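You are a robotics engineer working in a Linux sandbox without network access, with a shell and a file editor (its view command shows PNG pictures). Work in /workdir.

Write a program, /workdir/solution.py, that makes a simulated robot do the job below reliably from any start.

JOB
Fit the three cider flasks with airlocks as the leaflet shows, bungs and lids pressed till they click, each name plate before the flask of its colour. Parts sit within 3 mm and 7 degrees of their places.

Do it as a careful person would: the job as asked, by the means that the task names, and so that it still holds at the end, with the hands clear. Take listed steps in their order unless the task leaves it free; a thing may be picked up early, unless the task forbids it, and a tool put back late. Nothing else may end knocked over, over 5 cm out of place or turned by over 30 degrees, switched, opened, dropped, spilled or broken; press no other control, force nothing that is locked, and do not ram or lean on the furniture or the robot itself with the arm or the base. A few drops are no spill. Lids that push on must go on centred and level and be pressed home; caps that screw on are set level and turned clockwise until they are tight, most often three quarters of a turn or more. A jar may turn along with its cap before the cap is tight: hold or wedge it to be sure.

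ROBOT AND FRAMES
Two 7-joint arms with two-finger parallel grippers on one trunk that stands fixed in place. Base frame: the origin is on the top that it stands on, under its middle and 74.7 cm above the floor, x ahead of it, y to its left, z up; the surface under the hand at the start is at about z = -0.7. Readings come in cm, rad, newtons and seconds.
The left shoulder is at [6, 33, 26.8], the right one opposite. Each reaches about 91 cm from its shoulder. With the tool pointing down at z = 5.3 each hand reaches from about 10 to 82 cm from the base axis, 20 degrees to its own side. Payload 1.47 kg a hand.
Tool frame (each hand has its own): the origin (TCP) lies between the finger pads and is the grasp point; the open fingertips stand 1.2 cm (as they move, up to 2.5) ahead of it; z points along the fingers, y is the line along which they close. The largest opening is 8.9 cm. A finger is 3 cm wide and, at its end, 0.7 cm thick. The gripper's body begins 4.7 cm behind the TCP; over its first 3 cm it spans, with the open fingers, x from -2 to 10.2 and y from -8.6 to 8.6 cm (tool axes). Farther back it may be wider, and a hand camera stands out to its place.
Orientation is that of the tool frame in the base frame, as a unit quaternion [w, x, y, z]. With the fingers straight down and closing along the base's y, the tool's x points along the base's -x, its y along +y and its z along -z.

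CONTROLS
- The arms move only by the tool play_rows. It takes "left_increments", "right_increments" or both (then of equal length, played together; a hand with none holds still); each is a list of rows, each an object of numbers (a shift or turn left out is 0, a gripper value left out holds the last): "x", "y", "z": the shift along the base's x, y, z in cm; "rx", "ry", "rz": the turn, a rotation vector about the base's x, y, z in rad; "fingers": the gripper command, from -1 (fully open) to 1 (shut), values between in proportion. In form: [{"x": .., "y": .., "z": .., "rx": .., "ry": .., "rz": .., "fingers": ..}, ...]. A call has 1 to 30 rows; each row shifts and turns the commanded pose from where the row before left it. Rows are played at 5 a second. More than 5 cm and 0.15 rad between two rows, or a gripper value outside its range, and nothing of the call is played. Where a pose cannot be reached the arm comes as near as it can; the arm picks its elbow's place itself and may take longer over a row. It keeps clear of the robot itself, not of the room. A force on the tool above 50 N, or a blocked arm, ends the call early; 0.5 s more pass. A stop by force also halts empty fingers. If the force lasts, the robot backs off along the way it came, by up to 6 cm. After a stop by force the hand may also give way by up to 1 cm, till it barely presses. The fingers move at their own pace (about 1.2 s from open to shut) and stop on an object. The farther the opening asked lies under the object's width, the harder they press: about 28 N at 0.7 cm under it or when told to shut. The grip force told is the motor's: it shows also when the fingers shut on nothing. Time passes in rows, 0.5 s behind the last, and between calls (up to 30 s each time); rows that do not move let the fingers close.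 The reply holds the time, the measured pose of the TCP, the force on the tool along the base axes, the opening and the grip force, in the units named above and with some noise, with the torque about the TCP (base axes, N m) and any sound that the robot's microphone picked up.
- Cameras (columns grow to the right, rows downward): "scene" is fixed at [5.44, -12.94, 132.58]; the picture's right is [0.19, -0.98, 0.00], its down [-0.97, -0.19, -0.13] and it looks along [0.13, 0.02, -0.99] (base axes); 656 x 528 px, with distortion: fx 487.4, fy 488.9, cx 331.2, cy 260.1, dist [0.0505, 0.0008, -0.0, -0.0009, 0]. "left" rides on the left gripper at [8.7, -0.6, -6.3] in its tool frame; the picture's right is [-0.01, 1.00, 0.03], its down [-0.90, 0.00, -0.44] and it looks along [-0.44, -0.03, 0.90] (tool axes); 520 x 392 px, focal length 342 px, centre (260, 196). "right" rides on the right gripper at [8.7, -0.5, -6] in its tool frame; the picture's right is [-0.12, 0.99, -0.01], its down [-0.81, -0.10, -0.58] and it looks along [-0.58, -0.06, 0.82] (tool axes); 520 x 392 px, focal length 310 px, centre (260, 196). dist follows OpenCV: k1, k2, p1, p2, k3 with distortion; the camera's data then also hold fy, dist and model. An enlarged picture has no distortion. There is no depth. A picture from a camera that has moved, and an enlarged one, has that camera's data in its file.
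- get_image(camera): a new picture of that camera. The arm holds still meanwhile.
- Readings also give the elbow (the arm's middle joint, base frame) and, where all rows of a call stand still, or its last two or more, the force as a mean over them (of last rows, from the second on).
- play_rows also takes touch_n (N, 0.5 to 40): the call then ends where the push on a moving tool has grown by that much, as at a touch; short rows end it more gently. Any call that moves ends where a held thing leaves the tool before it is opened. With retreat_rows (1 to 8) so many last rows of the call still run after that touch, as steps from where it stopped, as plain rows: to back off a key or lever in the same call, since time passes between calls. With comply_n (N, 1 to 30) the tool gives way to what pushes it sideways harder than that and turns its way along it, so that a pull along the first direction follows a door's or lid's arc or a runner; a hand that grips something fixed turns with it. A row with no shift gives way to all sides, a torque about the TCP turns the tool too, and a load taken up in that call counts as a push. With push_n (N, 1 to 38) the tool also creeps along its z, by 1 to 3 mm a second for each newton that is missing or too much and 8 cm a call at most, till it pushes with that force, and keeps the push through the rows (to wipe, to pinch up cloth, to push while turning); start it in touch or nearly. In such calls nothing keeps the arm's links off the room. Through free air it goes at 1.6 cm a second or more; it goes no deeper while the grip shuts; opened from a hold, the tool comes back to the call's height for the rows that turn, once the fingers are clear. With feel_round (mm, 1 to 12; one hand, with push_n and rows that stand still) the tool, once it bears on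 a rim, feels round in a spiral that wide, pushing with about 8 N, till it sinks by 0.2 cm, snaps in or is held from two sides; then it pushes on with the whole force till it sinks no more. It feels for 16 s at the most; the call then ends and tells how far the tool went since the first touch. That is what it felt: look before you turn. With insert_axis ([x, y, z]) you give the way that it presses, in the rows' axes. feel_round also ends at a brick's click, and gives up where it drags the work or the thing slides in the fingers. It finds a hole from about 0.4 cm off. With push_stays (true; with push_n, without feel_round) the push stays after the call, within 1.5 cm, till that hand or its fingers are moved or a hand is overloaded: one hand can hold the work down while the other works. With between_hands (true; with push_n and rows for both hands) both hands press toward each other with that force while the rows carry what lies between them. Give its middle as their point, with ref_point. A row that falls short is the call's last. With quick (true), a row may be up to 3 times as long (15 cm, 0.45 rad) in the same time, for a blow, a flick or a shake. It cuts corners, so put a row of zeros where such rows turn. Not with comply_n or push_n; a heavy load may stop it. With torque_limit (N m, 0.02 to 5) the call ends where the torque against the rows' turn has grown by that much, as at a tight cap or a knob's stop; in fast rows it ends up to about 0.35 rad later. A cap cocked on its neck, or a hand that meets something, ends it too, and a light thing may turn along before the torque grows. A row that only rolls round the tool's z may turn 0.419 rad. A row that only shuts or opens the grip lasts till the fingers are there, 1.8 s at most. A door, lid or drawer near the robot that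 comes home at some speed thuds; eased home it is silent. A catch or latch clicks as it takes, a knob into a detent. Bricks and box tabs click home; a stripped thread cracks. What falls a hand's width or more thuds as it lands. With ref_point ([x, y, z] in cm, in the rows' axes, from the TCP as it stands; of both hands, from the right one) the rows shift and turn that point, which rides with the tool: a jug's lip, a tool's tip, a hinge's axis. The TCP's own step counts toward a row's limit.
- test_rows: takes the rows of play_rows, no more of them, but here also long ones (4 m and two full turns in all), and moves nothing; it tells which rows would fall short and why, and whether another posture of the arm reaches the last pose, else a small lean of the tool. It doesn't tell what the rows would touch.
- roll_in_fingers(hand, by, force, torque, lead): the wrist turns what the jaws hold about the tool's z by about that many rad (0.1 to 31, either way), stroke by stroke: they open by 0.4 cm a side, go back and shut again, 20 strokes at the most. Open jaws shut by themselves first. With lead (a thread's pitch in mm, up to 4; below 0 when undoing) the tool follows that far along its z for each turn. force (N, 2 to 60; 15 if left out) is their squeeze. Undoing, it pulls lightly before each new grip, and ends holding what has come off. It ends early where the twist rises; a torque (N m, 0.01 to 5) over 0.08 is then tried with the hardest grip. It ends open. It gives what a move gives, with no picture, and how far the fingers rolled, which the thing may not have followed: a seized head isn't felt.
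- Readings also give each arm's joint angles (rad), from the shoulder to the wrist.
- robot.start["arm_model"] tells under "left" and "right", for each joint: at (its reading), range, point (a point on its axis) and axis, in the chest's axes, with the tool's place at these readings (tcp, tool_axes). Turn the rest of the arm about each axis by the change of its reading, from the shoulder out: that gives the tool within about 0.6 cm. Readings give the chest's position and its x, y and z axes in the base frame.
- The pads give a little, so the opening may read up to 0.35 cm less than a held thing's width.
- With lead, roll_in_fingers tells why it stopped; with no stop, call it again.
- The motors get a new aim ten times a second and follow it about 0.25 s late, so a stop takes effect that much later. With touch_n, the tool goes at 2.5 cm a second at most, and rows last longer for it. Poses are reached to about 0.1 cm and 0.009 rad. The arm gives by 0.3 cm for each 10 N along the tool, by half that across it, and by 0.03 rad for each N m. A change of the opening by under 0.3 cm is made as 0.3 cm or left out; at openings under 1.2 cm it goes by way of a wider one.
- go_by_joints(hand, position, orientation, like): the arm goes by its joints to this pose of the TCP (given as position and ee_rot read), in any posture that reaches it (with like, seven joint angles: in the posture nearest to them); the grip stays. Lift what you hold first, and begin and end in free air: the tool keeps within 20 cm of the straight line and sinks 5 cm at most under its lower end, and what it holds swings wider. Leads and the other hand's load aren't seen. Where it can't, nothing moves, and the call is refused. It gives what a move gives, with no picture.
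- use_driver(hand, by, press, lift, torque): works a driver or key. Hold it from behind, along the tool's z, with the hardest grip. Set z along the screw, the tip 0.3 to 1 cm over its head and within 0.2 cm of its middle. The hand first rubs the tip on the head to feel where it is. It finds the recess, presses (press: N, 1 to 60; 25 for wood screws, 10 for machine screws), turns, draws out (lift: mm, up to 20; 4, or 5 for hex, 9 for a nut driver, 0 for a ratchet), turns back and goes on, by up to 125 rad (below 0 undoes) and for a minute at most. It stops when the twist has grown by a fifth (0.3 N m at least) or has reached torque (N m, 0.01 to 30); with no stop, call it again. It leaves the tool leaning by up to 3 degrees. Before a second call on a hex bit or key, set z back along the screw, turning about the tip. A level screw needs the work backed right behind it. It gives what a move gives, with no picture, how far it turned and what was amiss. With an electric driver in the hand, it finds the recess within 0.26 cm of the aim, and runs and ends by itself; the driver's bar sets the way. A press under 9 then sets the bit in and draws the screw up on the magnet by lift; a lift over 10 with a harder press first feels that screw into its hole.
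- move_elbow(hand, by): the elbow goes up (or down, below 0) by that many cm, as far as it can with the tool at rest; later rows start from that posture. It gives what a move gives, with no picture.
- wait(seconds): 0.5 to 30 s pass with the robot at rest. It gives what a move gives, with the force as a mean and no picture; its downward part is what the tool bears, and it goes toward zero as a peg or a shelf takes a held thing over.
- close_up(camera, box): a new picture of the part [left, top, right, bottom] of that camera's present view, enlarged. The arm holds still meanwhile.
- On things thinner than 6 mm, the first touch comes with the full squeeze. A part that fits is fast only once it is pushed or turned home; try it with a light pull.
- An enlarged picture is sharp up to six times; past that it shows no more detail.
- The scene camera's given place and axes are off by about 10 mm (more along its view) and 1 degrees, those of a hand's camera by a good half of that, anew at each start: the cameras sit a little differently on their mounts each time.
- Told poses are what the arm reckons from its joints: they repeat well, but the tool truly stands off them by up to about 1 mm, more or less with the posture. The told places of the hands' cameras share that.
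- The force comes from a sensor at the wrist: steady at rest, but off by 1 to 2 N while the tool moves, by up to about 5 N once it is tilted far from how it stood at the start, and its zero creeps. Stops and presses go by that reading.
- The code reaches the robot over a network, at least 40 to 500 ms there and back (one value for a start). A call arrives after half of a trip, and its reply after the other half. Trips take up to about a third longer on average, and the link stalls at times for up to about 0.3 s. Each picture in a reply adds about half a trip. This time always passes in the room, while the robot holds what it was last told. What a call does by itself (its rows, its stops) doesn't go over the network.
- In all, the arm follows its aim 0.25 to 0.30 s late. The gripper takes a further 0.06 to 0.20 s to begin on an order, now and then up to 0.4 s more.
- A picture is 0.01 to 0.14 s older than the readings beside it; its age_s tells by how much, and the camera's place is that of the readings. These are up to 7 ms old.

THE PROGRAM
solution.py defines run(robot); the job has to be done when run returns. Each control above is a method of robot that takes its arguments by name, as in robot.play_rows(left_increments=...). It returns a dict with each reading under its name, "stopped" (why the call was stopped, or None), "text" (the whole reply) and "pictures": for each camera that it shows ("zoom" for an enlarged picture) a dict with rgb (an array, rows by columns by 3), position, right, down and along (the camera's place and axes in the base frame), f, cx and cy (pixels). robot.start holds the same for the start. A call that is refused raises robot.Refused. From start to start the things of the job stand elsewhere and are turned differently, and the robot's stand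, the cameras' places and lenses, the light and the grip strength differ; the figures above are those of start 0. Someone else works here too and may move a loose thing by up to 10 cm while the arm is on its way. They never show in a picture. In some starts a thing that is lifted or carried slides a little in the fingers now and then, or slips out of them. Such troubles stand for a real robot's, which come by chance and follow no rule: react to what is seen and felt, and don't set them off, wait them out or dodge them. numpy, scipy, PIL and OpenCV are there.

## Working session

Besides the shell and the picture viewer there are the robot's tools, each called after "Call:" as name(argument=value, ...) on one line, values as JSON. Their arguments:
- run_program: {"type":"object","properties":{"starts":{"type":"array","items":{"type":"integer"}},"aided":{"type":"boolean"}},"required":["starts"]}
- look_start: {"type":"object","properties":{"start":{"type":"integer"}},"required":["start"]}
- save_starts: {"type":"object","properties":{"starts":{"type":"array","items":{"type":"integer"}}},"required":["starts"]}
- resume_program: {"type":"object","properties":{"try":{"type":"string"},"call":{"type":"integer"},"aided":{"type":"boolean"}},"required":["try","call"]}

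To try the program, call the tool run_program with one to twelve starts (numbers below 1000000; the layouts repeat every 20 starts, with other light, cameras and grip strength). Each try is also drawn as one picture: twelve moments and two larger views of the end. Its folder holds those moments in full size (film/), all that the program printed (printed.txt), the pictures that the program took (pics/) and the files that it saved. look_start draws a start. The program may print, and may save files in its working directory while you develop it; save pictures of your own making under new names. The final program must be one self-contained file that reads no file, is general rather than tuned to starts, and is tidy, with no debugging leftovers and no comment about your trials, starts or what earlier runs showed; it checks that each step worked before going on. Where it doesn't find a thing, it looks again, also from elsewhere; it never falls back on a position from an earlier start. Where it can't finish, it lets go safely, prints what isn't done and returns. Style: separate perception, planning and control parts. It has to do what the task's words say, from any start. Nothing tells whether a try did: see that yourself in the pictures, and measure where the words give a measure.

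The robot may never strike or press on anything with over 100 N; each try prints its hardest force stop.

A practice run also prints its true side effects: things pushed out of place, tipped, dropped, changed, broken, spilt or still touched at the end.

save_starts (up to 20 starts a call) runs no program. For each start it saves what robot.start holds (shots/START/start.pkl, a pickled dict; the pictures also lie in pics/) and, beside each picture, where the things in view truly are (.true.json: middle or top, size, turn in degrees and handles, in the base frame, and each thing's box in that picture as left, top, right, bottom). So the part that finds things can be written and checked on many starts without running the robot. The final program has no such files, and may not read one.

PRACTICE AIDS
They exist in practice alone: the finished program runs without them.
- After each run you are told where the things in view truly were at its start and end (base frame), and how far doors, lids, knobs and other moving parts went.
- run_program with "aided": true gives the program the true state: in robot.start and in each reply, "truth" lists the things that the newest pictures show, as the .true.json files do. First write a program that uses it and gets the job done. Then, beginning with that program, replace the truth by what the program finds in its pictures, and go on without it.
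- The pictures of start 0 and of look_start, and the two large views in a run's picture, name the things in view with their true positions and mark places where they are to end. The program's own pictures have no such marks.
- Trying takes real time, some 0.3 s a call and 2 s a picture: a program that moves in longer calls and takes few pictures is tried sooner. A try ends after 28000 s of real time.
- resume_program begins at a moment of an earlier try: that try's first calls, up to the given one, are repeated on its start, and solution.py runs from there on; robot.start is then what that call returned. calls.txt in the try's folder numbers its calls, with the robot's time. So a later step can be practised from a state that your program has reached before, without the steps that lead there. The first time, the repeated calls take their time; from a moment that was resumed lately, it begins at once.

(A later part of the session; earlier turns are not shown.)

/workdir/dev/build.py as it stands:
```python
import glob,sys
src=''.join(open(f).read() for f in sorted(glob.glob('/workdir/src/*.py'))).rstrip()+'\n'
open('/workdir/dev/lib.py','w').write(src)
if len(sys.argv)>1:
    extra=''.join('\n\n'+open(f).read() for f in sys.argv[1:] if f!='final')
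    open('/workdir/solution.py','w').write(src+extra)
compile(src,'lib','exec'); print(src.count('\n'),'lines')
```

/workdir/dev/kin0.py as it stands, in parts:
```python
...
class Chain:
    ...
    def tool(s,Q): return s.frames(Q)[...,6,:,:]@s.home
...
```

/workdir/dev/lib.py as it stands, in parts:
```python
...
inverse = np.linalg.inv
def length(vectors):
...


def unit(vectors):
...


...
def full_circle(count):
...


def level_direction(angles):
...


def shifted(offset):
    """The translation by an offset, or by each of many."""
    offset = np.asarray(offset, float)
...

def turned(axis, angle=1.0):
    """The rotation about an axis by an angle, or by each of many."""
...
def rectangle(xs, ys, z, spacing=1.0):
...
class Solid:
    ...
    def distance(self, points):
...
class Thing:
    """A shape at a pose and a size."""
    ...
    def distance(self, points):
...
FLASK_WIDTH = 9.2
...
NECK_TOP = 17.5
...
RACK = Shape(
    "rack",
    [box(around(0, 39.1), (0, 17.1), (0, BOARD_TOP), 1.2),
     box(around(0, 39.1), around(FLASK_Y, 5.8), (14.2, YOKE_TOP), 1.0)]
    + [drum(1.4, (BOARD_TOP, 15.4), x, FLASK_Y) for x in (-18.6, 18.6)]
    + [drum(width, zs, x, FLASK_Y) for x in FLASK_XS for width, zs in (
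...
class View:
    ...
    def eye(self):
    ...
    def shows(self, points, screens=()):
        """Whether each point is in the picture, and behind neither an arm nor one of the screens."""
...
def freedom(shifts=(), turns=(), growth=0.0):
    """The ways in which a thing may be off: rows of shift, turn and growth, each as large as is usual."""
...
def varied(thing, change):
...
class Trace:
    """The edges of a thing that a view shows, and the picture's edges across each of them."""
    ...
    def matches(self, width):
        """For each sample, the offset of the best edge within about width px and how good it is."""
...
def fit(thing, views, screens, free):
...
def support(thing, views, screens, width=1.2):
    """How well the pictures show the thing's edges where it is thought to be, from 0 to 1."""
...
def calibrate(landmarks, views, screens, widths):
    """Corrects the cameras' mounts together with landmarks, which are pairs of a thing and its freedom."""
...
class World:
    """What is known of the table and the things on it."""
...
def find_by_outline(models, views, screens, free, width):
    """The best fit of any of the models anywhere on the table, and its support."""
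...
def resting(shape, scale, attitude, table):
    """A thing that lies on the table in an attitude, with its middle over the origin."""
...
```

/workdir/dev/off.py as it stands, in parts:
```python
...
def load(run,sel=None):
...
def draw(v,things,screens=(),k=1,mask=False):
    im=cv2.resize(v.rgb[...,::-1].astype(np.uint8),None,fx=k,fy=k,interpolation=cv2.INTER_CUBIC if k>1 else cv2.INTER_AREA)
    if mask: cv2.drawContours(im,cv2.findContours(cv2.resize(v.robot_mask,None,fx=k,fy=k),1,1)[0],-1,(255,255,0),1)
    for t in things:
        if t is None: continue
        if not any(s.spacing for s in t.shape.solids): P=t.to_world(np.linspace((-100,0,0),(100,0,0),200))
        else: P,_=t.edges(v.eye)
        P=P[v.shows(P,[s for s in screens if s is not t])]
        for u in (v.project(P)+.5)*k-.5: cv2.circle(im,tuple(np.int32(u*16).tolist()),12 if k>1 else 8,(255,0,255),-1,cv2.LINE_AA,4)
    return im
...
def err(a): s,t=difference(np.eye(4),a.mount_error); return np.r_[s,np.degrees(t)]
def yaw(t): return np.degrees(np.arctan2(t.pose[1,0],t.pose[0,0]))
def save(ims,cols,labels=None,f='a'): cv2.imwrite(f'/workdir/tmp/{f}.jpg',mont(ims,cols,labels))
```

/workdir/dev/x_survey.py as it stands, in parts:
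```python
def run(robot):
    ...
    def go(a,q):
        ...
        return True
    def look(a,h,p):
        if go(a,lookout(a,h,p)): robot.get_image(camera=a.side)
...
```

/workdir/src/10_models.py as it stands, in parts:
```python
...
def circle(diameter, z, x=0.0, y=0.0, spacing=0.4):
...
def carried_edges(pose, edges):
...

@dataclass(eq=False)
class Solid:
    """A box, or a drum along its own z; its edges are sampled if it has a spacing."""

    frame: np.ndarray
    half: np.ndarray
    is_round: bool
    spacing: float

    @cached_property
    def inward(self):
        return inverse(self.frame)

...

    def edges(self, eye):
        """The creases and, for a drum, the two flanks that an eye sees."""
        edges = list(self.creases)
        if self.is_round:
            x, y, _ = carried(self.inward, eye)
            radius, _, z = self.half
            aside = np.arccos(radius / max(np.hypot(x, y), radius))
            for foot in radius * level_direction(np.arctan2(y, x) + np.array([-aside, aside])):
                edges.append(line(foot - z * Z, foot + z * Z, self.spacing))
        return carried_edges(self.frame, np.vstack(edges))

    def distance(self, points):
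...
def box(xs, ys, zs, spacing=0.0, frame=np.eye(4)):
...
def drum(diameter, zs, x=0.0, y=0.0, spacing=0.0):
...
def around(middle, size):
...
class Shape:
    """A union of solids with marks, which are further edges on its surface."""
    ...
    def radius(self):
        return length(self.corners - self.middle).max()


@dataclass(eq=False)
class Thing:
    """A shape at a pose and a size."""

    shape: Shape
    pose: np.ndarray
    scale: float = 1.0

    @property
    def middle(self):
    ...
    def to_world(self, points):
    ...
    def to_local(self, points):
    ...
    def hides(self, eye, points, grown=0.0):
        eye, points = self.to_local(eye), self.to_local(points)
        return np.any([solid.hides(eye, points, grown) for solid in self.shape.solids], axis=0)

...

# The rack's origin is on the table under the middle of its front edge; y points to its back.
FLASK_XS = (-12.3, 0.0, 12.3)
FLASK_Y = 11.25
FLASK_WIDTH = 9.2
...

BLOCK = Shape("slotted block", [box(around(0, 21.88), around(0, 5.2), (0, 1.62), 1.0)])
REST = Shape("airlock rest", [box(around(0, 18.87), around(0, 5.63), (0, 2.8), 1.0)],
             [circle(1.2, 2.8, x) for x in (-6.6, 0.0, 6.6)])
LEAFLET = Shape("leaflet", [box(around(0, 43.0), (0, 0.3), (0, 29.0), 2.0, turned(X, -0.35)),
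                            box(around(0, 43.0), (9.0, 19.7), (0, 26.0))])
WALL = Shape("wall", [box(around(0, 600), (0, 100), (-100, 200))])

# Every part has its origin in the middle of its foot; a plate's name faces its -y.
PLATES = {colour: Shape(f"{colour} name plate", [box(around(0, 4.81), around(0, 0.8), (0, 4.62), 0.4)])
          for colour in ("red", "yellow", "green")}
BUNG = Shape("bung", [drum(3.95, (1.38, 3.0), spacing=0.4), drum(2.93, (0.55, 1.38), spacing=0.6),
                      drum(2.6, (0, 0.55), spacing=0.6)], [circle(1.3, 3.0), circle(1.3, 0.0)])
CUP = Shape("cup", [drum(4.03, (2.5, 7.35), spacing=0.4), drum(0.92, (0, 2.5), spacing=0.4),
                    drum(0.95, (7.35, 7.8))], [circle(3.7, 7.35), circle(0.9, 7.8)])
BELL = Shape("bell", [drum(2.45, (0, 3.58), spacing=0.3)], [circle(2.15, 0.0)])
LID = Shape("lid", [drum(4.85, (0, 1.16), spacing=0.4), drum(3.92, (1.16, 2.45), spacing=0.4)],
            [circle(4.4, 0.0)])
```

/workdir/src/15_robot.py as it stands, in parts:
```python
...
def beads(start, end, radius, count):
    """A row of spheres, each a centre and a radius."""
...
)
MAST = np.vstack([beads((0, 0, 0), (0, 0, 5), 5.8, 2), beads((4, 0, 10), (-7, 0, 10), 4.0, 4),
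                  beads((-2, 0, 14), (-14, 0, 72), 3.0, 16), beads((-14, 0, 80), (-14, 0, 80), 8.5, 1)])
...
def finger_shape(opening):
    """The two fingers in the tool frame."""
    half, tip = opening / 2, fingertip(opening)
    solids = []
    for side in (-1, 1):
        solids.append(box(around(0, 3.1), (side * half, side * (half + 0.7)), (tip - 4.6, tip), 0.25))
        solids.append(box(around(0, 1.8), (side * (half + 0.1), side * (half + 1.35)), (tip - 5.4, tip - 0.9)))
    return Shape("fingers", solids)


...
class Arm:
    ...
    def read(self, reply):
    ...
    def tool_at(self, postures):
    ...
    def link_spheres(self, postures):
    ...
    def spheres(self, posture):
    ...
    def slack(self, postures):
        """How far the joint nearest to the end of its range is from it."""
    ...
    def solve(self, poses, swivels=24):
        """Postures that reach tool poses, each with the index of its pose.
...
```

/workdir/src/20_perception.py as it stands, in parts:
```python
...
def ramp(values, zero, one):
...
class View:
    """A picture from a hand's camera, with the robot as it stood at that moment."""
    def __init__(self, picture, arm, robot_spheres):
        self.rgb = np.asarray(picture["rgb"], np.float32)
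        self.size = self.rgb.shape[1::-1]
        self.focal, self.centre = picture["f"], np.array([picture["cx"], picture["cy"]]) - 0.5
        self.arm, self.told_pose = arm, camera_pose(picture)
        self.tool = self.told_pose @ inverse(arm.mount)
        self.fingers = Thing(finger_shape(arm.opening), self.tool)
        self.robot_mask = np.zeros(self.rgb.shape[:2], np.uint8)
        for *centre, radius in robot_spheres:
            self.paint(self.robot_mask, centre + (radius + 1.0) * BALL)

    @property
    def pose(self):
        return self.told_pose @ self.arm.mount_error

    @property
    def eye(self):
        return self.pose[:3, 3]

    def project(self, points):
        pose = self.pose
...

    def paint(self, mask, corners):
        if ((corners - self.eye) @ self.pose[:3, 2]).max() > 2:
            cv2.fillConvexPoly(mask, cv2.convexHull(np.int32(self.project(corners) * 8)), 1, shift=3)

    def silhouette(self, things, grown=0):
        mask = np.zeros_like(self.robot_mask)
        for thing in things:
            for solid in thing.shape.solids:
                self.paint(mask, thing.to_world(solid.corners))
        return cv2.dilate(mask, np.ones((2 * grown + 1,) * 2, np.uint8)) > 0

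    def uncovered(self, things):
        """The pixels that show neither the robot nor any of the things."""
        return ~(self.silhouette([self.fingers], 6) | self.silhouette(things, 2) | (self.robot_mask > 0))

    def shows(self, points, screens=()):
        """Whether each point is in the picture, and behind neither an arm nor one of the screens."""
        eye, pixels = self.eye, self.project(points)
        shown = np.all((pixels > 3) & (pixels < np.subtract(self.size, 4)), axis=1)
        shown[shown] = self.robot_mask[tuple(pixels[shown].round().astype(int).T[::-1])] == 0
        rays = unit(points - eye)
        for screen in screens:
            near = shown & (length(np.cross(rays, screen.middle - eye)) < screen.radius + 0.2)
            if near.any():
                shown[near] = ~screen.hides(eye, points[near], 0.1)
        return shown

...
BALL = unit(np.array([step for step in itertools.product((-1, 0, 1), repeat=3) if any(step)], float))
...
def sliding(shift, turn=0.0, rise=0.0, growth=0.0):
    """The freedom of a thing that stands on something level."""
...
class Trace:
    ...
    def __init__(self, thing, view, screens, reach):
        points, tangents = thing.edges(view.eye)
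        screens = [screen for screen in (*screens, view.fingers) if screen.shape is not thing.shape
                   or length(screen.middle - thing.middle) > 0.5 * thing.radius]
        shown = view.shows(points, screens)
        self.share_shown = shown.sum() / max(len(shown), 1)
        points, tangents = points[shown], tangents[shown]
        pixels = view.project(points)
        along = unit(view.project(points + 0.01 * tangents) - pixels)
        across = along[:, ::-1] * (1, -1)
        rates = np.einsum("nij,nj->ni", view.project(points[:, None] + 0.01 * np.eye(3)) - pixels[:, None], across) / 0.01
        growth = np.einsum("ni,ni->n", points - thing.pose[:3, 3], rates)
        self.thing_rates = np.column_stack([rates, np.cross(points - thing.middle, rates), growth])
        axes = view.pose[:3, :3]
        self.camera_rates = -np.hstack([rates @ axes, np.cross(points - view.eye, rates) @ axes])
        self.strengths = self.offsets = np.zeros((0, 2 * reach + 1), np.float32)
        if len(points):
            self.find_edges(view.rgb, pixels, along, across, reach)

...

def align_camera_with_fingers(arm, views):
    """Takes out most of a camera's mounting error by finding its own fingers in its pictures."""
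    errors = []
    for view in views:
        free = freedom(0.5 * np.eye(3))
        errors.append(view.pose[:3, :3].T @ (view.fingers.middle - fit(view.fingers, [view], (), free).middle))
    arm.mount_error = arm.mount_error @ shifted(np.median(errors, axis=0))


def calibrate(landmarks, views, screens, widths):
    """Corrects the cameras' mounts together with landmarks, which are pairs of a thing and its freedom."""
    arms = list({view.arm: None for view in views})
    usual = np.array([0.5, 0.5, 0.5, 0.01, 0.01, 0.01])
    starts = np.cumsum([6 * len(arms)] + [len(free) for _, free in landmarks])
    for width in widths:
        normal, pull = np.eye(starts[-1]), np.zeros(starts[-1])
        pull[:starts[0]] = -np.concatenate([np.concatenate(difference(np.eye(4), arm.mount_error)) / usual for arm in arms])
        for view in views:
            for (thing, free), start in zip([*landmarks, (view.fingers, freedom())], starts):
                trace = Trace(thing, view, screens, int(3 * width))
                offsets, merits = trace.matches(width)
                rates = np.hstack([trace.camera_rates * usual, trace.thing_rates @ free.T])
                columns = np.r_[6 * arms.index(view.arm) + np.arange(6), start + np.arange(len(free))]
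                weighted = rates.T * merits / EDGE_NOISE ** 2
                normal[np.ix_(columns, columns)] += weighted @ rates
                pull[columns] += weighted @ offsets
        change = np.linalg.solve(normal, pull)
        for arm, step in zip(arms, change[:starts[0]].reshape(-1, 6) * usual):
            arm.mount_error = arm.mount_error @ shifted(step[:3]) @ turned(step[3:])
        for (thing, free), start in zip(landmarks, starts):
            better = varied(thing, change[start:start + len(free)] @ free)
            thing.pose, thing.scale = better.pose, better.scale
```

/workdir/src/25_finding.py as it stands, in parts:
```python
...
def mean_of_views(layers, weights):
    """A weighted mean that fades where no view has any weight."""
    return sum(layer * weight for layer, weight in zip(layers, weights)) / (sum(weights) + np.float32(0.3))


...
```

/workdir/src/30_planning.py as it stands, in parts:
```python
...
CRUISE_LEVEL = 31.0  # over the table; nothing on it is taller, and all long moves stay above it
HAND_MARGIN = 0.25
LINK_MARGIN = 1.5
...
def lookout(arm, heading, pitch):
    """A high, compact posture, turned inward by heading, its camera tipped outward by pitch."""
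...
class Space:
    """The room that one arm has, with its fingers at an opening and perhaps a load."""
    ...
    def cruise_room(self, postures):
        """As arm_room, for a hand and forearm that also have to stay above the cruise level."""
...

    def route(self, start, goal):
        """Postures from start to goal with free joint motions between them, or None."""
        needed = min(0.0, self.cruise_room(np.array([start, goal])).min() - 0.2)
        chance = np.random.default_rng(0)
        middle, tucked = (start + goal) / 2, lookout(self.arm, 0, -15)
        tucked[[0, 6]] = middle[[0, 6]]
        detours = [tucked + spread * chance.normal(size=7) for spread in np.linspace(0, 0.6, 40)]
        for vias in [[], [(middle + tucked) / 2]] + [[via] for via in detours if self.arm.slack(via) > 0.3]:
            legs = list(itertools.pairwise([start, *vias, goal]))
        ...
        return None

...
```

View /workdir/tmp/a.jpg

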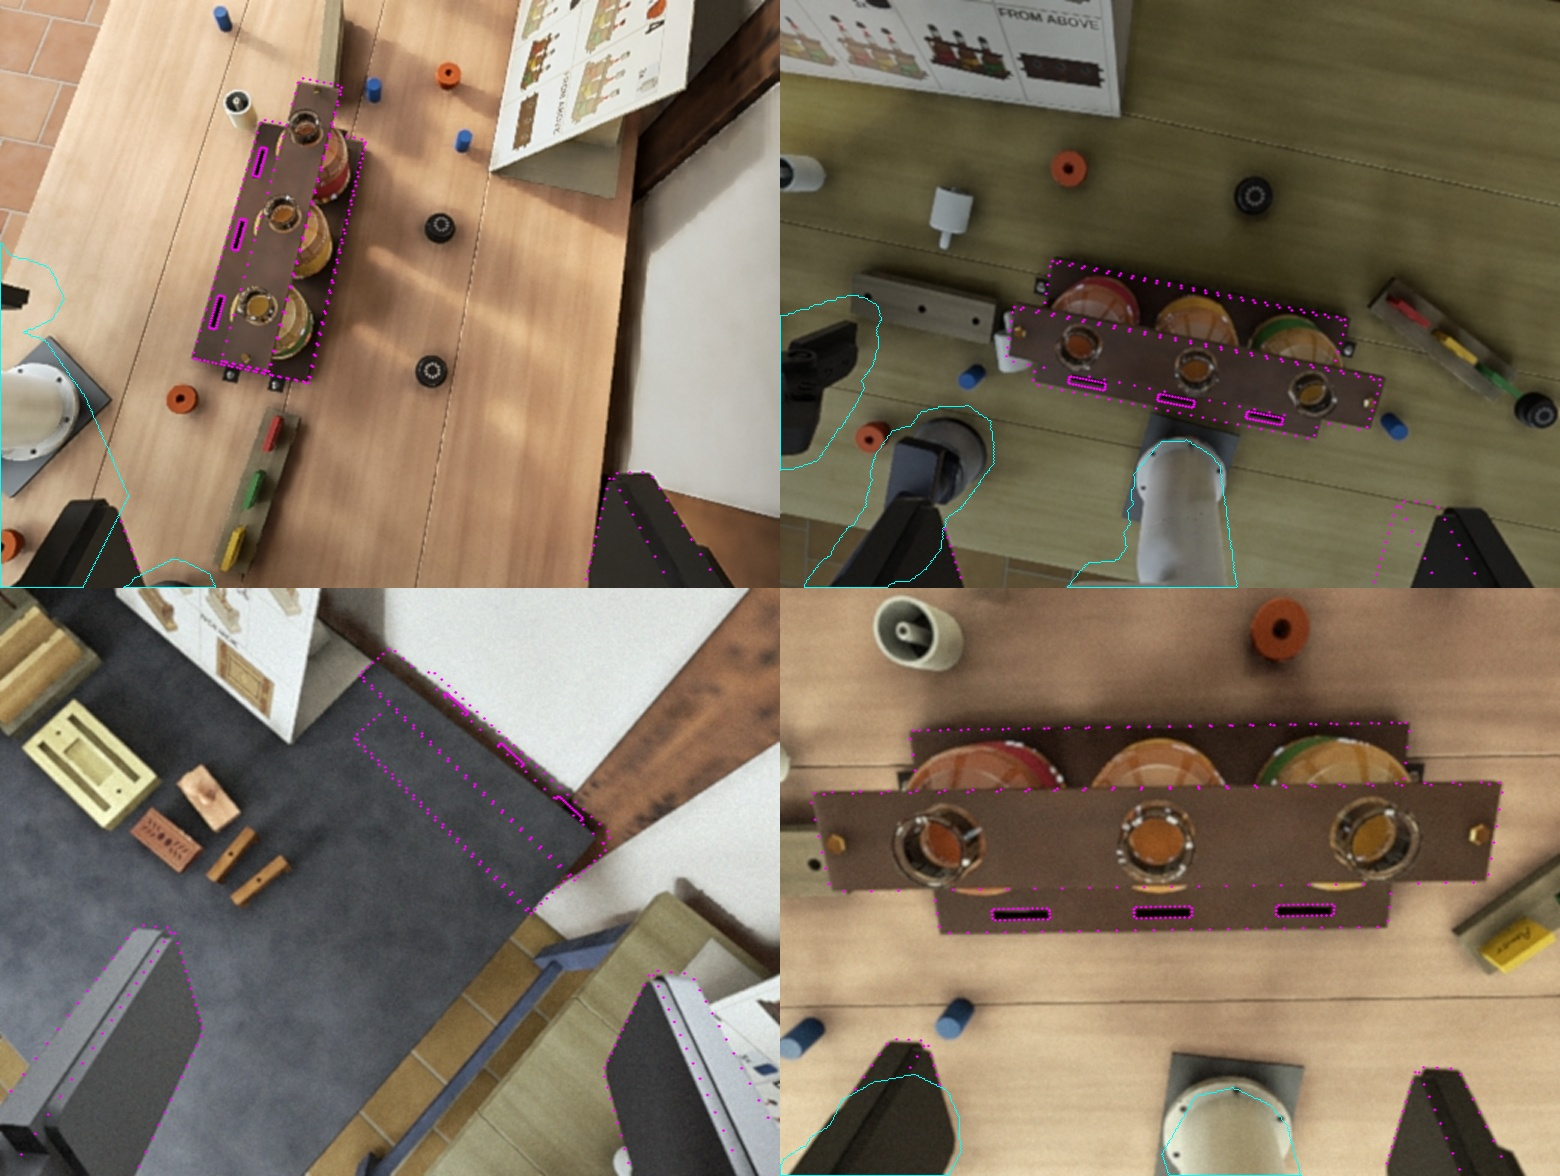

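```bash
cd /workdir; cat > dev/ed.py <<'E'
def ed(f,*pairs):
    f='/workdir/src/'+f if '/' not in f else f; s=open(f).read()
    for a,b in zip(pairs[::2],pairs[1::2]):
        if isinstance(a,tuple):
            i=s.index(a[0]); j=s.index(a[1],i+1) if a[1] else len(s); s=s[:i]+b+s[j:]
        else:
            assert s.count(a)==1,(s.count(a),a); s=s.replace(a,b)
    open(f,'w').write(s)
E
PYTHONPATH=dev python - <<'E'
from ed import ed
ed('10_models.py',
('@dataclass(eq=False)\nclass Solid:','    frame: np.ndarray'),'''def covered_aside(body, eye, edges, gaps):
    """For each gap and edge, whether the eye sees the body at that distance on both sides of the edge."""
    rays = edges[:, :3] - eye
    aside = np.multiply.outer(np.outer(gaps, (-1, 1)), unit(np.cross(edges[:, 3:], rays)))
    probes = eye + 5 * (rays + aside).reshape(-1, 3)
    return body.hides(eye, probes, 0.0).reshape(len(gaps), 2, -1).all(axis=1)


@dataclass(eq=False)
class Solid:
    """A box, or a drum along its own z; its outline is sampled if it has a spacing."""

''',
'''    def edges(self, eye):
        """The creases and, for a drum, the two flanks that an eye sees."""''','''    def outline(self, eye):
        """The creases, and for a drum the two flanks, that bound the solid as an eye sees it."""''',
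'''        return carried_edges(self.frame, np.vstack(edges))
''','''        edges = carried_edges(self.frame, np.vstack(edges))
        return edges[~covered_aside(self, eye, edges, [0.005])[0]]
''',
'''        return length(self.corners - self.middle).max()
''','''        return length(self.corners - self.middle).max()

    def hides(self, eye, points, grown):
        return np.any([solid.hides(eye, points, grown) for solid in self.solids], axis=0)

    def edges(self, eye, gap):
        """The outlines and marks that an eye sees, but for those that run less than a gap inside the silhouette."""
        edges = np.vstack([solid.outline(eye) for solid in self.solids if solid.spacing] + self.marks)
        edges = edges[~self.hides(eye, edges[:, :3], -0.01)]
        inside, well_inside = covered_aside(self, eye, edges, [0.005, gap])
        return edges[~inside | well_inside]
''',
('        eye, points = self.to_local(eye), self.to_local(points)','\n\n# The rack\'s origin'),'''        return self.shape.hides(self.to_local(eye), self.to_local(points), grown)

    def edges(self, eye, gap=0.3):
        edges = self.shape.edges(self.to_local(eye), gap)
        return self.to_world(edges[:, :3]), edges[:, 3:] @ self.pose[:3, :3].T
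''',
('BLOCK = ',None),'''BLOCK = Shape("slotted block", [box(around(0, 21.88), around(0, 5.2), (0, 1.62), 1.0)])
REST = Shape("airlock rest", [box(around(0, 18.87), around(0, 5.63), (0, 2.8), 1.0)],
             [circle(1.2, 2.8, x) for x in (-6.6, 0.0, 6.6)])
LEAFLET = Shape("leaflet", [box(around(0, 43.0), (0, 0.3), (0, 29.0), 2.0, turned(X, -0.35)),
                            box(around(0, 43.0), (9.0, 19.7), (0, 26.0))])
WALL = Shape("wall", [box(around(0, 600), (0, 100), (-100, 200))])

# Every part has its origin in the middle of its foot; a plate's name faces its -y.
PLATES = {colour: Shape(f"{colour} name plate", [box(around(0, 4.81), around(0, 0.8), (0, 4.62), 0.3)])
          for colour in ("red", "yellow", "green")}
BUNG = Shape("bung",
             [drum(3.95, (1.38, 3.0), spacing=0.35), drum(2.93, (0.55, 1.38), spacing=0.35),
              drum(2.6, (0, 0.55), spacing=0.35)],
             [circle(1.3, 3.0), circle(1.3, 0.0), circle(3.95, 3.0, spacing=0.7)])
CUP = Shape("cup",
            [drum(4.03, (2.5, 7.35), spacing=0.35), drum(0.92, (0, 2.5), spacing=0.35), drum(0.95, (7.35, 7.8))],
            [circle(3.7, 7.35), circle(0.6, 7.8)])
BELL = Shape("bell", [drum(2.45, (0, 3.58), spacing=0.25)], [circle(2.15, 0.0), circle(2.45, 3.58, spacing=0.6)])
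LID = Shape("lid", [drum(4.85, (0, 1.16), spacing=0.4), drum(3.92, (1.16, 2.45), spacing=0.4)],
            [circle(4.4, 0.0), circle(3.92, 2.45, spacing=0.7)])


''')
ed('15_robot.py',"(tip - 5.4, tip - 0.9)))","(tip - 5.4, tip - 0.9), 0.25))",
"MAST = np.vstack([beads((0, 0, 0), (0, 0, 5), 5.8, 2), beads((4, 0, 10), (-7, 0, 10), 4.0, 4),","MAST = np.vstack([beads((0, 0, 1), (0, 0, 4), 5.4, 2), beads((3.5, 0, 11), (-7, 0, 11), 3.6, 4),")
ed('20_perception.py',
('        self.robot_mask = np.zeros','\n    @property'),'''        self.robot_distance = np.full(self.rgb.shape[:2], np.inf, np.float32)
        distances = length(robot_spheres[:, :3] - self.eye) - robot_spheres[:, 3]
        for index in np.argsort(-distances):
            *centre, radius = robot_spheres[index]
            self.paint(self.robot_distance, centre + (radius + 0.7) * BALL, distances[index])
''',
"def paint(self, mask, corners):","def paint(self, image, corners, value):",
"cv2.fillConvexPoly(mask, cv2.convexHull(np.int32(self.project(corners) * 8)), 1, shift=3)","cv2.fillConvexPoly(image, cv2.convexHull(np.int32(self.project(corners) * 8)), value, shift=3)",
"np.zeros_like(self.robot_mask)","np.zeros(self.rgb.shape[:2], np.uint8)",
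"self.paint(mask, thing.to_world(solid.corners))","self.paint(mask, thing.to_world(solid.corners), 1)",
"return ~(self.silhouette([self.fingers], 6) | self.silhouette(things, 2) | (self.robot_mask > 0))","return np.isinf(self.robot_distance) & ~self.silhouette([self.fingers], 6) & ~self.silhouette(things, 2)",
"        shown[shown] = self.robot_mask[tuple(pixels[shown].round().astype(int).T[::-1])] == 0\n","        columns, rows = pixels[shown].round().astype(int).T\n        shown[shown] = self.robot_distance[rows, columns] > length(points[shown] - eye)\n",
"points, tangents = thing.edges(view.eye)","points, tangents = thing.edges(view.eye, 4 * length(thing.middle - view.eye) / view.focal)")
ed('25_finding.py',"(sum(weights) + np.float32(0.3))","(sum(weights) + np.float32(1))")
ed('/workdir/dev/off.py',"cv2.resize(v.robot_mask,","cv2.resize(np.uint8(np.isfinite(v.robot_distance)),")
E
python dev/build.py; timeout 300 python tmp/t.py
```

```text
921 lines
[-0.22 -0.4  -0.43  0.    0.    0.  ]
[0.17 0.04 0.2  0.   0.   0.  ]
runs/010_start41 [41.7  31.34 -1.28] -149.71325499955725 0.9869615150070179 0.49855981710818964 0.056055307388305664 2.6190390586853027
[41.42 31.84 -1.16] -149.54396415291004 0.9795368892778646 0.39306757883411664 [array([-0.12, -0.5 , -0.32, -0.51, -0.59, -0.14]), array([ 0.19,  0.14,  0.14,  0.57, -0.08,  0.03])] 0.3654606342315674
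[-0.63 -0.7   0.25  0.    0.    0.  ]
[ 0.01 -1.13  0.33  0.    0.    0.  ]
runs/010_start42 [ 15.74 -29.75  -1.01] -86.24665601419356 1.02159958637875 0.5639485974945105 0.05575084686279297 3.2635979652404785
[ 15.81 -29.68  -0.85] -86.57006209962682 1.0127627412868239 0.46959627222741723 [array([-0.5 , -0.64,  0.2 ,  0.59, -0.29,  0.77]), array([ 0.02, -1.3 ,  0.35, -0.57,  0.11,  0.2 ])] 0.542607307434082
[0.42 0.24 0.19 0.   0.   0.  ]
[ 0.32 -0.07 -0.01  0.    0.    0.  ]
runs/010_start54 [ 28.52 -27.84  -1.22] -81.91620064328164 1.034677739223603 0.6245138894870959 0.05986595153808594 3.0841848850250244
[ 28.02 -27.93  -0.7 ] -81.99767845673854 1.027600769182469 0.612219187953972 [array([ 0.39,  0.21,  0.28, -0.46,  0.23,  0.77]), array([ 0.26,  0.04,  0.38, -0.44,  0.19, -0.38])] 0.5241568088531494
[ 0.04 -0.19 -0.29  0.    0.    0.  ]
runs/009_start18 [ 26.98 -24.12  -0.94] -81.84070323734778 0.9968020076751881 0.6893113880230357 0.02966022491455078 2.2027587890625
[ 26.92 -24.1   -0.55] -82.13540273865017 0.9878318620645766 0.5464641658896049 [array([0., 0., 0., 0., 0., 0.]), array([ 0.06, -0.27, -0.26, -0.4 , -0.01,  0.31])] 0.24619007110595703
```

```bash
cd /workdir; cat > tmp/t2.py <<'E'
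import sys; sys.path.insert(0,'/workdir/dev')
from off import *
ims=[]
for run,sel in(('runs/010_start41',range(9)),('runs/010_start42',None),('runs/010_start54',None)):
    A,V,T=load(run,sel)
    for a in A.values():
        W=[v for v in V if v.arm is a]
        for i,v in enumerate(W[:3]):
            f=fit(v.fingers,[v],(),freedom(.5*np.eye(3))); print(run,a.side,v.fingers.to_local(f.middle)-f.shape.middle,support(f,[v],()))
            if i==0: ims.append(draw(v,[f],k=1.6)[410:])
save(ims,2)
E
python tmp/t2.py
```

```text
runs/010_start41 left [0.21 0.24 0.14] 0.4764048933907408
runs/010_start41 left [-0.63  0.22  0.17] 0.36668240138081637
runs/010_start41 left [-0.58  0.17  0.27] 0.4413014264861046
runs/010_start41 right [ 0.13 -0.18 -0.15] 0.4844991514442944
runs/010_start41 right [ 0.14 -0.17 -0.15] 0.48825639394066883
runs/010_start41 right [ 0.12 -0.17 -0.13] 0.45539953105627357
runs/010_start42 left [-0.52  0.61 -0.54] 0.3067529182856495
runs/010_start42 left [-0.57  0.69 -0.42] 0.34452625791231484
runs/010_start42 left [-0.52  0.62 -0.54] 0.3353698612187409
runs/010_start42 right [-0.7   0.16 -1.09] 0.4621310062268995
runs/010_start42 right [-0.95  0.   -0.86] 0.4258554674942946
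runs/010_start42 right [ 0.08 -0.64  0.06] 0.21621279463771048
runs/010_start54 left [ 0.32 -0.43 -0.07] 0.3776138684269393
runs/010_start54 left [ 0.29 -0.43 -0.06] 0.3748314453979565
runs/010_start54 left [-0.48 -0.45 -0.06] 0.3193371359583538
runs/010_start54 right [ 0.25 -0.34 -0.25] 0.44772233701760894
runs/010_start54 right [-0.46 -0.35 -0.23] 0.38059494944269295
runs/010_start54 right [-0.18 -0.06  0.18] 0.29758115846689054
```

View /workdir/tmp/a.jpg

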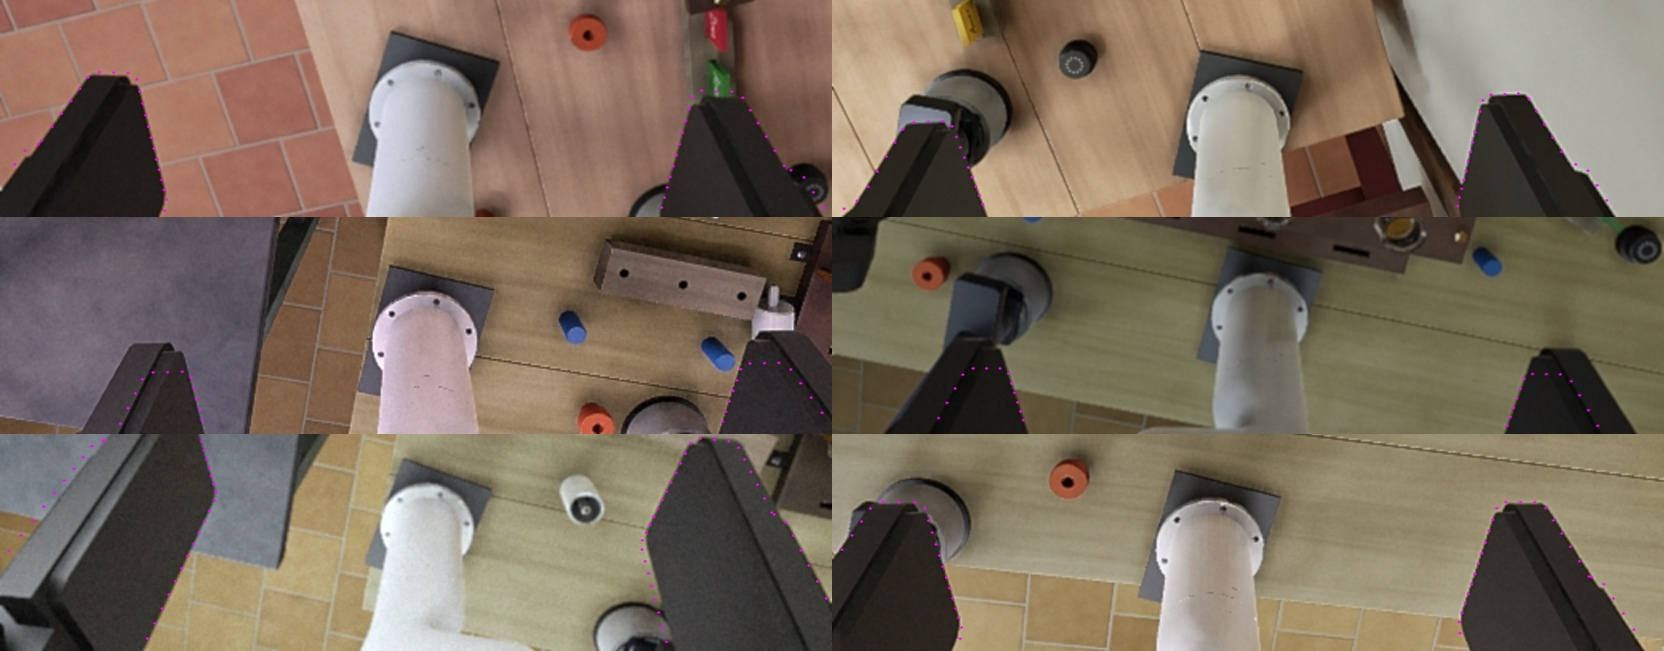

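```bash
cd /workdir
PYTHONPATH=dev python - <<'E'
from ed import ed
ed('15_robot.py',"(tip - 5.4, tip - 0.9), 0.25))","(tip - 5.4, tip - 0.9)))","(tip - 4.6, tip), 0.25))","(tip - 4.6, tip)))")
ed('20_perception.py',('def align_camera_with_fingers','def calibrate'),'',
"zip([*landmarks, (view.fingers, freedom())], starts):\n                trace","zip(landmarks, starts):\n                trace")
ed('30_planning.py','''    def route(self, start, goal):''','''    def effort(self, postures, start):
        """How awkward each posture is, and how far from a start."""
        travel = np.abs(postures - start) @ (0.25, 0.15, 0.25, 0.1, 0.2, 0.1, 0.08)
        twist = 0.3 * np.abs(postures[:, [2, 4]]).sum(axis=1) + 0.5 * ramp(postures[:, 1], -0.6, -1.6)
        return travel + twist + ramp(self.arm.slack(postures), 0.7, 0.0) + ramp(postures[:, 3], 1.0, 0.4)

    def viewpoints(self, target, direction, distance, upward=np.zeros(3)):
        """Postures at cruise level, best first, from which the camera sees a target.

        They are near the wanted direction and distance, with the picture's top towards upward.
        """
        dome = [np.cos(lean) * Z + np.sin(lean) * level_direction(full_circle(10)) for lean in (0.2, 0.5, 0.8)]
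        rays = np.vstack([unit(direction + 1e-3), *dome])
        eyes = target + distance * np.vstack([rays, 1.25 * rays])
        blocked = np.any([thing.hides(target, eyes) & (thing.distance(target[None]) > 1) for thing in self.things], 0)
        x, y, z = unit(target - eyes).T
        aimed = shifted(eyes) @ turned(Z, np.arctan2(y, x)) @ turned(Y, np.arccos(z))
        cameras = (aimed[:, None] @ turned(Z, full_circle(12))).reshape(-1, 4, 4)
        tools = cameras @ inverse(self.arm.mount)
        costs = np.repeat(2.5 * length(eyes - eyes[0]) / distance + 3 * blocked, 12)
        costs += 2 * cameras[:, :3, 1] @ upward + 2 * ramp(tools[:, 2, 2], -0.8, 0.0)
        postures, index = self.arm.solve(tools, swivels=8)
        postures = postures[np.argsort(costs[index] + self.effort(postures, self.arm.posture))[:200]]
        return postures[(self.cruise_room(postures) > 0) & (self.arm.slack(postures) > CRUISE_SLACK)]

    def route(self, start, goal):''',
"self.arm.slack(via) > 0.3]","self.arm.slack(via) > CRUISE_SLACK]",
"HAND_MARGIN = 0.25","CRUISE_SLACK = 0.3  # how far from their limits the joints stay in long moves\nHAND_MARGIN = 0.25")
s=open('dev/x_survey.py').read()
i=s.index("    def look("); j=s.index("    finally")
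s=s[:i]+"""    V=[]
    def pic(a):
        o=arms[1-arms.index(a)]; V.append(View(robot.get_image(camera=a.side)['pictures'][a.side],a,np.vstack([MAST,a.link_spheres(a.posture),o.spheres(o.posture)])))
    def look(a,h,p):
        if go(a,lookout(a,h,p)): pic(a)
    try:
        own=lambda a:np.degrees(np.arctan2(*(a.tool[:3,3]-a.shoulder)[1::-1]))*a.senses[0]
        for a in sorted(arms,key=lambda a:-a.tool[2,3]): look(a,min(30,own(a)),-12)
        look(arms[0],75,-12); look(arms[0],-30,-12); look(arms[1],60,-12)
        r,sc=find_by_outline([resting(RACK,1,np.eye(4),-.5)],V,(),sliding(1.2,0.05,0.3,0.04),3.0); world.rack=r; print(r.pose[:3,3],sc)
        a,o=arms[::-1]; sp=Space(world,a,o.spheres(o.posture),a.opening); R=r.pose[:3,:3]
        for az,ze,up,d,x in((-90,40,90,48,0),(-90,30,0,42,0),(0,30,180,42,0),(90,25,-90,42,0),(180,35,0,42,0),(180,35,90,45,0),(0,40,90,48,0),(-135,45,45,50,-8),(-45,45,135,50,8),(0,0,90,36,-12),(0,0,90,36,12),(0,0,0,38,0)):
            dv=R@(np.cos(np.radians(ze))*Z+np.sin(np.radians(ze))*level_direction(np.radians(az)))
            Q=sp.viewpoints(r.to_world((x,8,8)),dv,d,R@level_direction(np.radians(up)))
            if len(Q) and go(a,Q[0]): pic(a); robot.close_up(camera=a.side,box=[130,98,390,294])
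"""+s[j:]
open('dev/x_calib.py','w').write(s)
E
python dev/build.py dev/x_calib.py; cat > tmp/t2.py <<'E'
import sys; sys.path.insert(0,'/workdir/dev')
from off import *
A,V,T=load('runs/010_start54',[0]); r=Thing(RACK,shifted((28,-28,-.5))@turned(Z,-1.43)); a,o=A['right'],A['left']; o.posture=lookout(o,-30,-12)
sp=Space(World(r),a,o.spheres(o.posture),a.opening); R=r.pose[:3,:3]
for az,ze,up,d,x in((-90,40,90,48,0),(-90,30,0,42,0),(0,30,180,42,0),(90,25,-90,42,0),(180,35,0,42,0),(180,35,90,45,0),(0,40,90,48,0),(-135,45,45,50,-8),(-45,45,135,50,8),(0,0,90,36,-12),(0,0,90,36,12),(0,0,0,38,0)):
    dv=R@(np.cos(np.radians(ze))*Z+np.sin(np.radians(ze))*level_direction(np.radians(az))); t=time.time()
    Q=sp.viewpoints(r.to_world((x,8,8)),dv,d,R@level_direction(np.radians(up))); print(len(Q),Q[0],a.tool_at(Q[0])[:3,3],len(sp.route(a.posture,Q[0])),round(time.time()-t,2)); a.posture=Q[0]
E
timeout 200 python tmp/t2.py
```

```text
938 lines
187 [ 1.3  -1.09  0.02  2.36 -0.67  1.75  1.25] [ 25.22 -21.77  44.63] 1 0.09
155 [ 1.07 -1.09  0.3   2.56 -0.46  1.86  2.7 ] [ 19.27 -24.58  35.92] 1 0.06
197 [ 0.89 -0.9  -0.94  2.05  0.    1.71 -1.61] [ 34.74 -37.5   38.75] 1 0.05
172 [ 0.64  0.5  -0.57  1.01  0.    2.35  2.65] [ 46.39 -24.72  38.75] 1 0.05
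166 [ 1.43 -0.33 -0.32  1.99 -0.64  1.95  2.33] [ 32.67 -16.37  38.64] 1 0.05
172 [ 1.81 -0.4  -0.37  2.12 -0.78  1.79  1.2 ] [28.53 -7.1  36.65] 1 0.05
187 [ 0.34 -0.86 -0.84  2.16  0.    1.4   0.21] [ 35.33 -50.18  38.74] 1 0.05
147 [ 0.01 -0.9   0.66  2.03  0.    1.5   0.75] [ 27.86 -10.21  46.91] 1 0.05
188 [ 0.42 -1.04 -0.69  2.06  0.    1.58 -0.78] [ 31.06 -45.37  46.62] 1 0.05
171 [ 0.51 -1.09  0.15  2.67  0.    1.06  0.39] [ 29.79 -16.01  34.21] 1 0.05
169 [-0.03 -1.11 -0.3   2.64  0.    1.15 -0.47] [ 33.16 -39.77  34.21] 1 0.05
176 [-0.4  -0.79  0.75  2.2   0.    1.5   1.54] [ 34.91 -22.38  36.2 ] 1 0.05
```

Call:
run_program(starts=[74], aided=true)

```text
start 74: the program ran to its end; ended at 65 s after 46 calls; force stops 0; side effects: none; picture: runs/011_start74/film.png
truly, at the start (base frame, cm): 
truly, at the end (base frame, cm): airlock cup middle [45.5, 8.3, 3.4], turned -72.0 degrees; airlock bell middle [39.4, 3.2, 1.3], turned 136.0 degrees; airlock cup middle [44.4, 27.1, 3.4], turned -73.0 degrees; airlock bell middle [52.8, -35.3, 1.3], turned -32.0 degrees; airlock cup middle [19.1, 17.0, 3.4], turned -45.0 degrees; airlock bell middle [50.1, -22.5, 1.3], turned 47.0 degrees; rubber bung middle [32.3, -62.4, 1.0], turned -3.0 degrees; airlock lid middle [41.4, 17.3, 0.7], turned -56.0 degrees; rubber bung middle [65.4, -40.3, 1.0], turned 8.0 degrees; airlock lid middle [47.6, -0.9, 0.7], turned -128.0 degrees; rubber bung middle [10.8, -15.3, 1.0], turned -176.0 degrees; airlock lid middle [54.2, -46.4, 0.7], turned 169.0 degrees
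[ 27.89257015 -28.34855482   0.1251145 ] 0.6211256274018205
  # joints off 11 right [ 0.25 -1.3   0.1   2.42 -0.    1.38 -0.23] [ 0.77 -1.27 -0.    2.41 -0.36  1.46  0.17] None
  # joints off 32 right [-0.08 -0.91  0.68  1.98 -0.    1.55  0.58] [ 0.06 -0.83  0.64  1.98 -0.1   1.55  0.68] None
  # joints off 35 right [ 0.4  -1.   -0.69  2.03 -0.    1.55 -0.92] [ 0.19 -0.86 -0.64  2.03  0.16  1.57 -1.09] None
  # calls 46 pics 29 sim 65 robot wall 96 own 3
```

```bash
cd /workdir; cat > dev/ba.py <<'E'
from off import *
def ba(make,P,things,V,A,screens=(),widths=(3,2,1.5,1.2,1.2,1.0),cams=True,frees=None):
    """make(P)->Shape ; P dict of dims ; things share the shape"""
    keys=list(P); arms=list(A.values()); usual=np.array([.5]*3+[.01]*3)*(1 if cams else 1e-6); P0=dict(P)
    for w in widths:
        sh=make(**P); alts=[make(**{**P,k:P[k]+1e-5}) for k in keys]
        st=np.cumsum([12+len(keys)]+[len(f) for f in frees]); H=np.eye(st[-1]); b=np.zeros(st[-1]); res=[]
        b[12:st[0]]=[-(P[k]-P0[k])/.3 for k in keys]
        for t,fr,s0 in zip(things,frees,st):
            t.shape=sh
            for v in getattr(t,'views',V):
                sc=list(screens); tr=Trace(t,v,sc,int(3*w*max(1,v.focal/400)))
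                if not len(tr.offsets): continue
                off,m=tr.matches(w*max(1,v.focal/400)); gap=4*length(t.middle-v.eye)/v.focal
                pts,_=t.edges(v.eye,gap); pts=pts[v.shows(pts,[s for s in sc if s is not t]+[v.fingers])]
                if len(pts)!=len(off): continue
                D=[]
                for alt in alts:
                    p2,_=replace(t,shape=alt).edges(v.eye,gap); d=p2[None]-pts[:,None]; d=d[np.arange(len(pts)),length(d).argmin(1)]; d[length(d)>1e-3]=0
                    D.append((d*tr.thing_rates[:,:3]).sum(1)/1e-5*.3)
                J=np.hstack([tr.camera_rates*usual,np.array(D).T,tr.thing_rates@fr.T]); c=np.r_[6*arms.index(v.arm)+np.arange(6),12+np.arange(len(keys)),s0+np.arange(len(fr))]
                Wt=J.T*m**2; H[np.ix_(c,c)]+=Wt@J; b[c]+=Wt@off; res.append(off[m>.3])
        x=np.linalg.solve(H,b); sd=np.sqrt(np.diag(np.linalg.inv(H)))
        for a,s in zip(arms,x[:12].reshape(2,6)*usual): a.mount_error=a.mount_error@shifted(s[:3])@turned(s[3:])
        for i,k in enumerate(keys): P[k]+=x[12+i]*.3
        for t,fr,s0 in zip(things,frees,st): n=varied(t,x[s0:s0+len(fr)]@fr); t.pose,t.scale=n.pose,n.scale
    print('rms',np.concatenate(res).std().round(2),' '.join(f'{k}={P[k]:.3f}({sd[12+i]*.3:.3f})' for i,k in enumerate(keys))); return P
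E
cat > tmp/t2.py <<'E'
import sys; sys.path.insert(0,'/workdir/dev')
from ba import *
def make(bl,bw,bt,yl,yw,fy,y0,y1,sx,sl,sw,sy):
    XS=(-sx,0,sx)
    return Shape("rack",[box(around(0, bl), (0, bw), (0, bt), 1.2), box(around(0, yl), around(fy, yw), (y0, y1), 1.0)]
    + [drum(1.4, (bt, 15.4), x, fy) for x in (-18.6, 18.6)]
    + [drum(width, zs, x, fy) for x in XS for width, zs in ((FLASK_WIDTH, (bt, 9.5)), (8.4, (9.5, 11.0)), (6.8, (11.0, 12.5)), (4.4, (12.5, NECK_TOP)))]
    + [box(around(x, 2.3), around(y, 2.3), (0, 0.3)) for x in (-20.7, 20.7) for y in (6.0, 12.9)],
    [rectangle(around(x, sl), around(sy, sw), bt, 0.4) for x in XS])
for run,sel,s,z in(('runs/011_start74',None,.985,-.47),('runs/009_start18',range(6),.969,-.35)):
    A,V,T=load(run,sel)
    if sel is None: print({t['name']:(t['size'],t['foot_top_z']) for t in T})
    fr=sliding(1.2,0.05,0.3,0.04); r,_=find_by_outline([resting(RACK,1,np.eye(4),-.5)],V[:6],(),fr,3.0)
    calibrate([(r,fr)],[v for v in V if v.focal<400],(),(6,4,3,2,1.5,1.2,1.2)); print(r.pose[:3,3],yaw(r),r.scale,support(r,V,()),[err(a) for a in A.values()])
    P=dict(bl=39.1,bw=17.1,bt=1.6,yl=39.1,yw=5.8,fy=11.25,y0=14.2,y1=15,sx=12.3,sl=5.,sw=1.03,sy=1.65)
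    P={k:v*r.scale/s for k,v in P.items()}; r.scale=s
    ba(make,P,[r],V,A,frees=[sliding(1,.05,.3)]); print(r.pose[:3,3],yaw(r),[err(a) for a in A.values()],support(r,V,()))
    if sel is None:
        pickle.dump((r,{k:a.mount_error for k,a in A.items()}),open('data/cal74.pkl','wb'))
        for so in r.shape.solids: so.spacing=so.spacing or .5
        save([draw(V[i],[r],k=1.5) for i in (6,16,18,20)],2)
E
timeout 500 python tmp/t2.py
```

```text
{'airlock cup': ([4.2, 4.2, 7.8], [-0.5, 7.3]), 'airlock bell': ([2.5, 2.5, 3.6], [-0.5, 3.1]), 'red name plate': ([4.8, 0.8, 4.6], [0.1, 4.7]), 'green name plate': ([4.8, 0.8, 4.6], [0.1, 4.7]), 'rubber bung': ([4.2, 4.0, 3.0], [-0.5, 2.5]), 'airlock lid': ([5.0, 5.0, 2.5], [-0.5, 1.9]), 'yellow name plate': ([4.8, 0.8, 4.6], [0.1, 4.7]), 'slotted block': ([21.9, 5.2, 1.6], [-0.5, 1.1])}
[ 27.67 -28.27  -0.44] -81.88923687776504 1.029854885802692 0.4798219939070439 [array([ 0.33, -0.47, -0.6 , -0.09,  0.02,  0.42]), array([ 0.25, -0.52,  0.59, -0.15, -0.5 ,  0.11])]
rms 0.75 bl=41.025(0.037) bw=17.830(0.022) bt=1.574(0.060) yl=41.187(0.031) yw=6.161(0.010) fy=11.874(0.014) y0=15.147(0.060) y1=15.150(0.060) sx=12.826(0.017) sl=5.050(0.024) sw=0.898(0.006) sy=1.803(0.007)
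[ 27.69 -28.26  -0.25] -81.75735004828181 [array([ 0.64, -0.9 , -0.72, -0.56, -0.27,  0.27]), array([ 0.09, -0.57,  0.6 , -0.12, -0.37,  0.05])] 0.5563801337902959
[ 26.94 -24.11  -0.44] -82.15239863509557 0.9815135791512493 0.5499112405829251 [array([0., 0., 0., 0., 0., 0.]), array([ 0.04, -0.02, -0.12, -0.11,  0.03,  0.35])]
rms 0.28 bl=39.825(0.092) bw=17.420(0.069) bt=1.763(0.158) yl=39.773(0.106) yw=5.897(0.041) fy=11.554(0.040) y0=14.212(0.177) y1=15.211(0.161) sx=12.459(0.034) sl=4.777(0.037) sw=0.758(0.014) sy=1.736(0.015)
[ 26.87 -24.11  -0.44] -82.1607806252829 [array([0., 0., 0., 0., 0., 0.]), array([ 0.04, -0.14, -0.37, -0.27,  0.03,  0.34])] 0.7504123419171381
```

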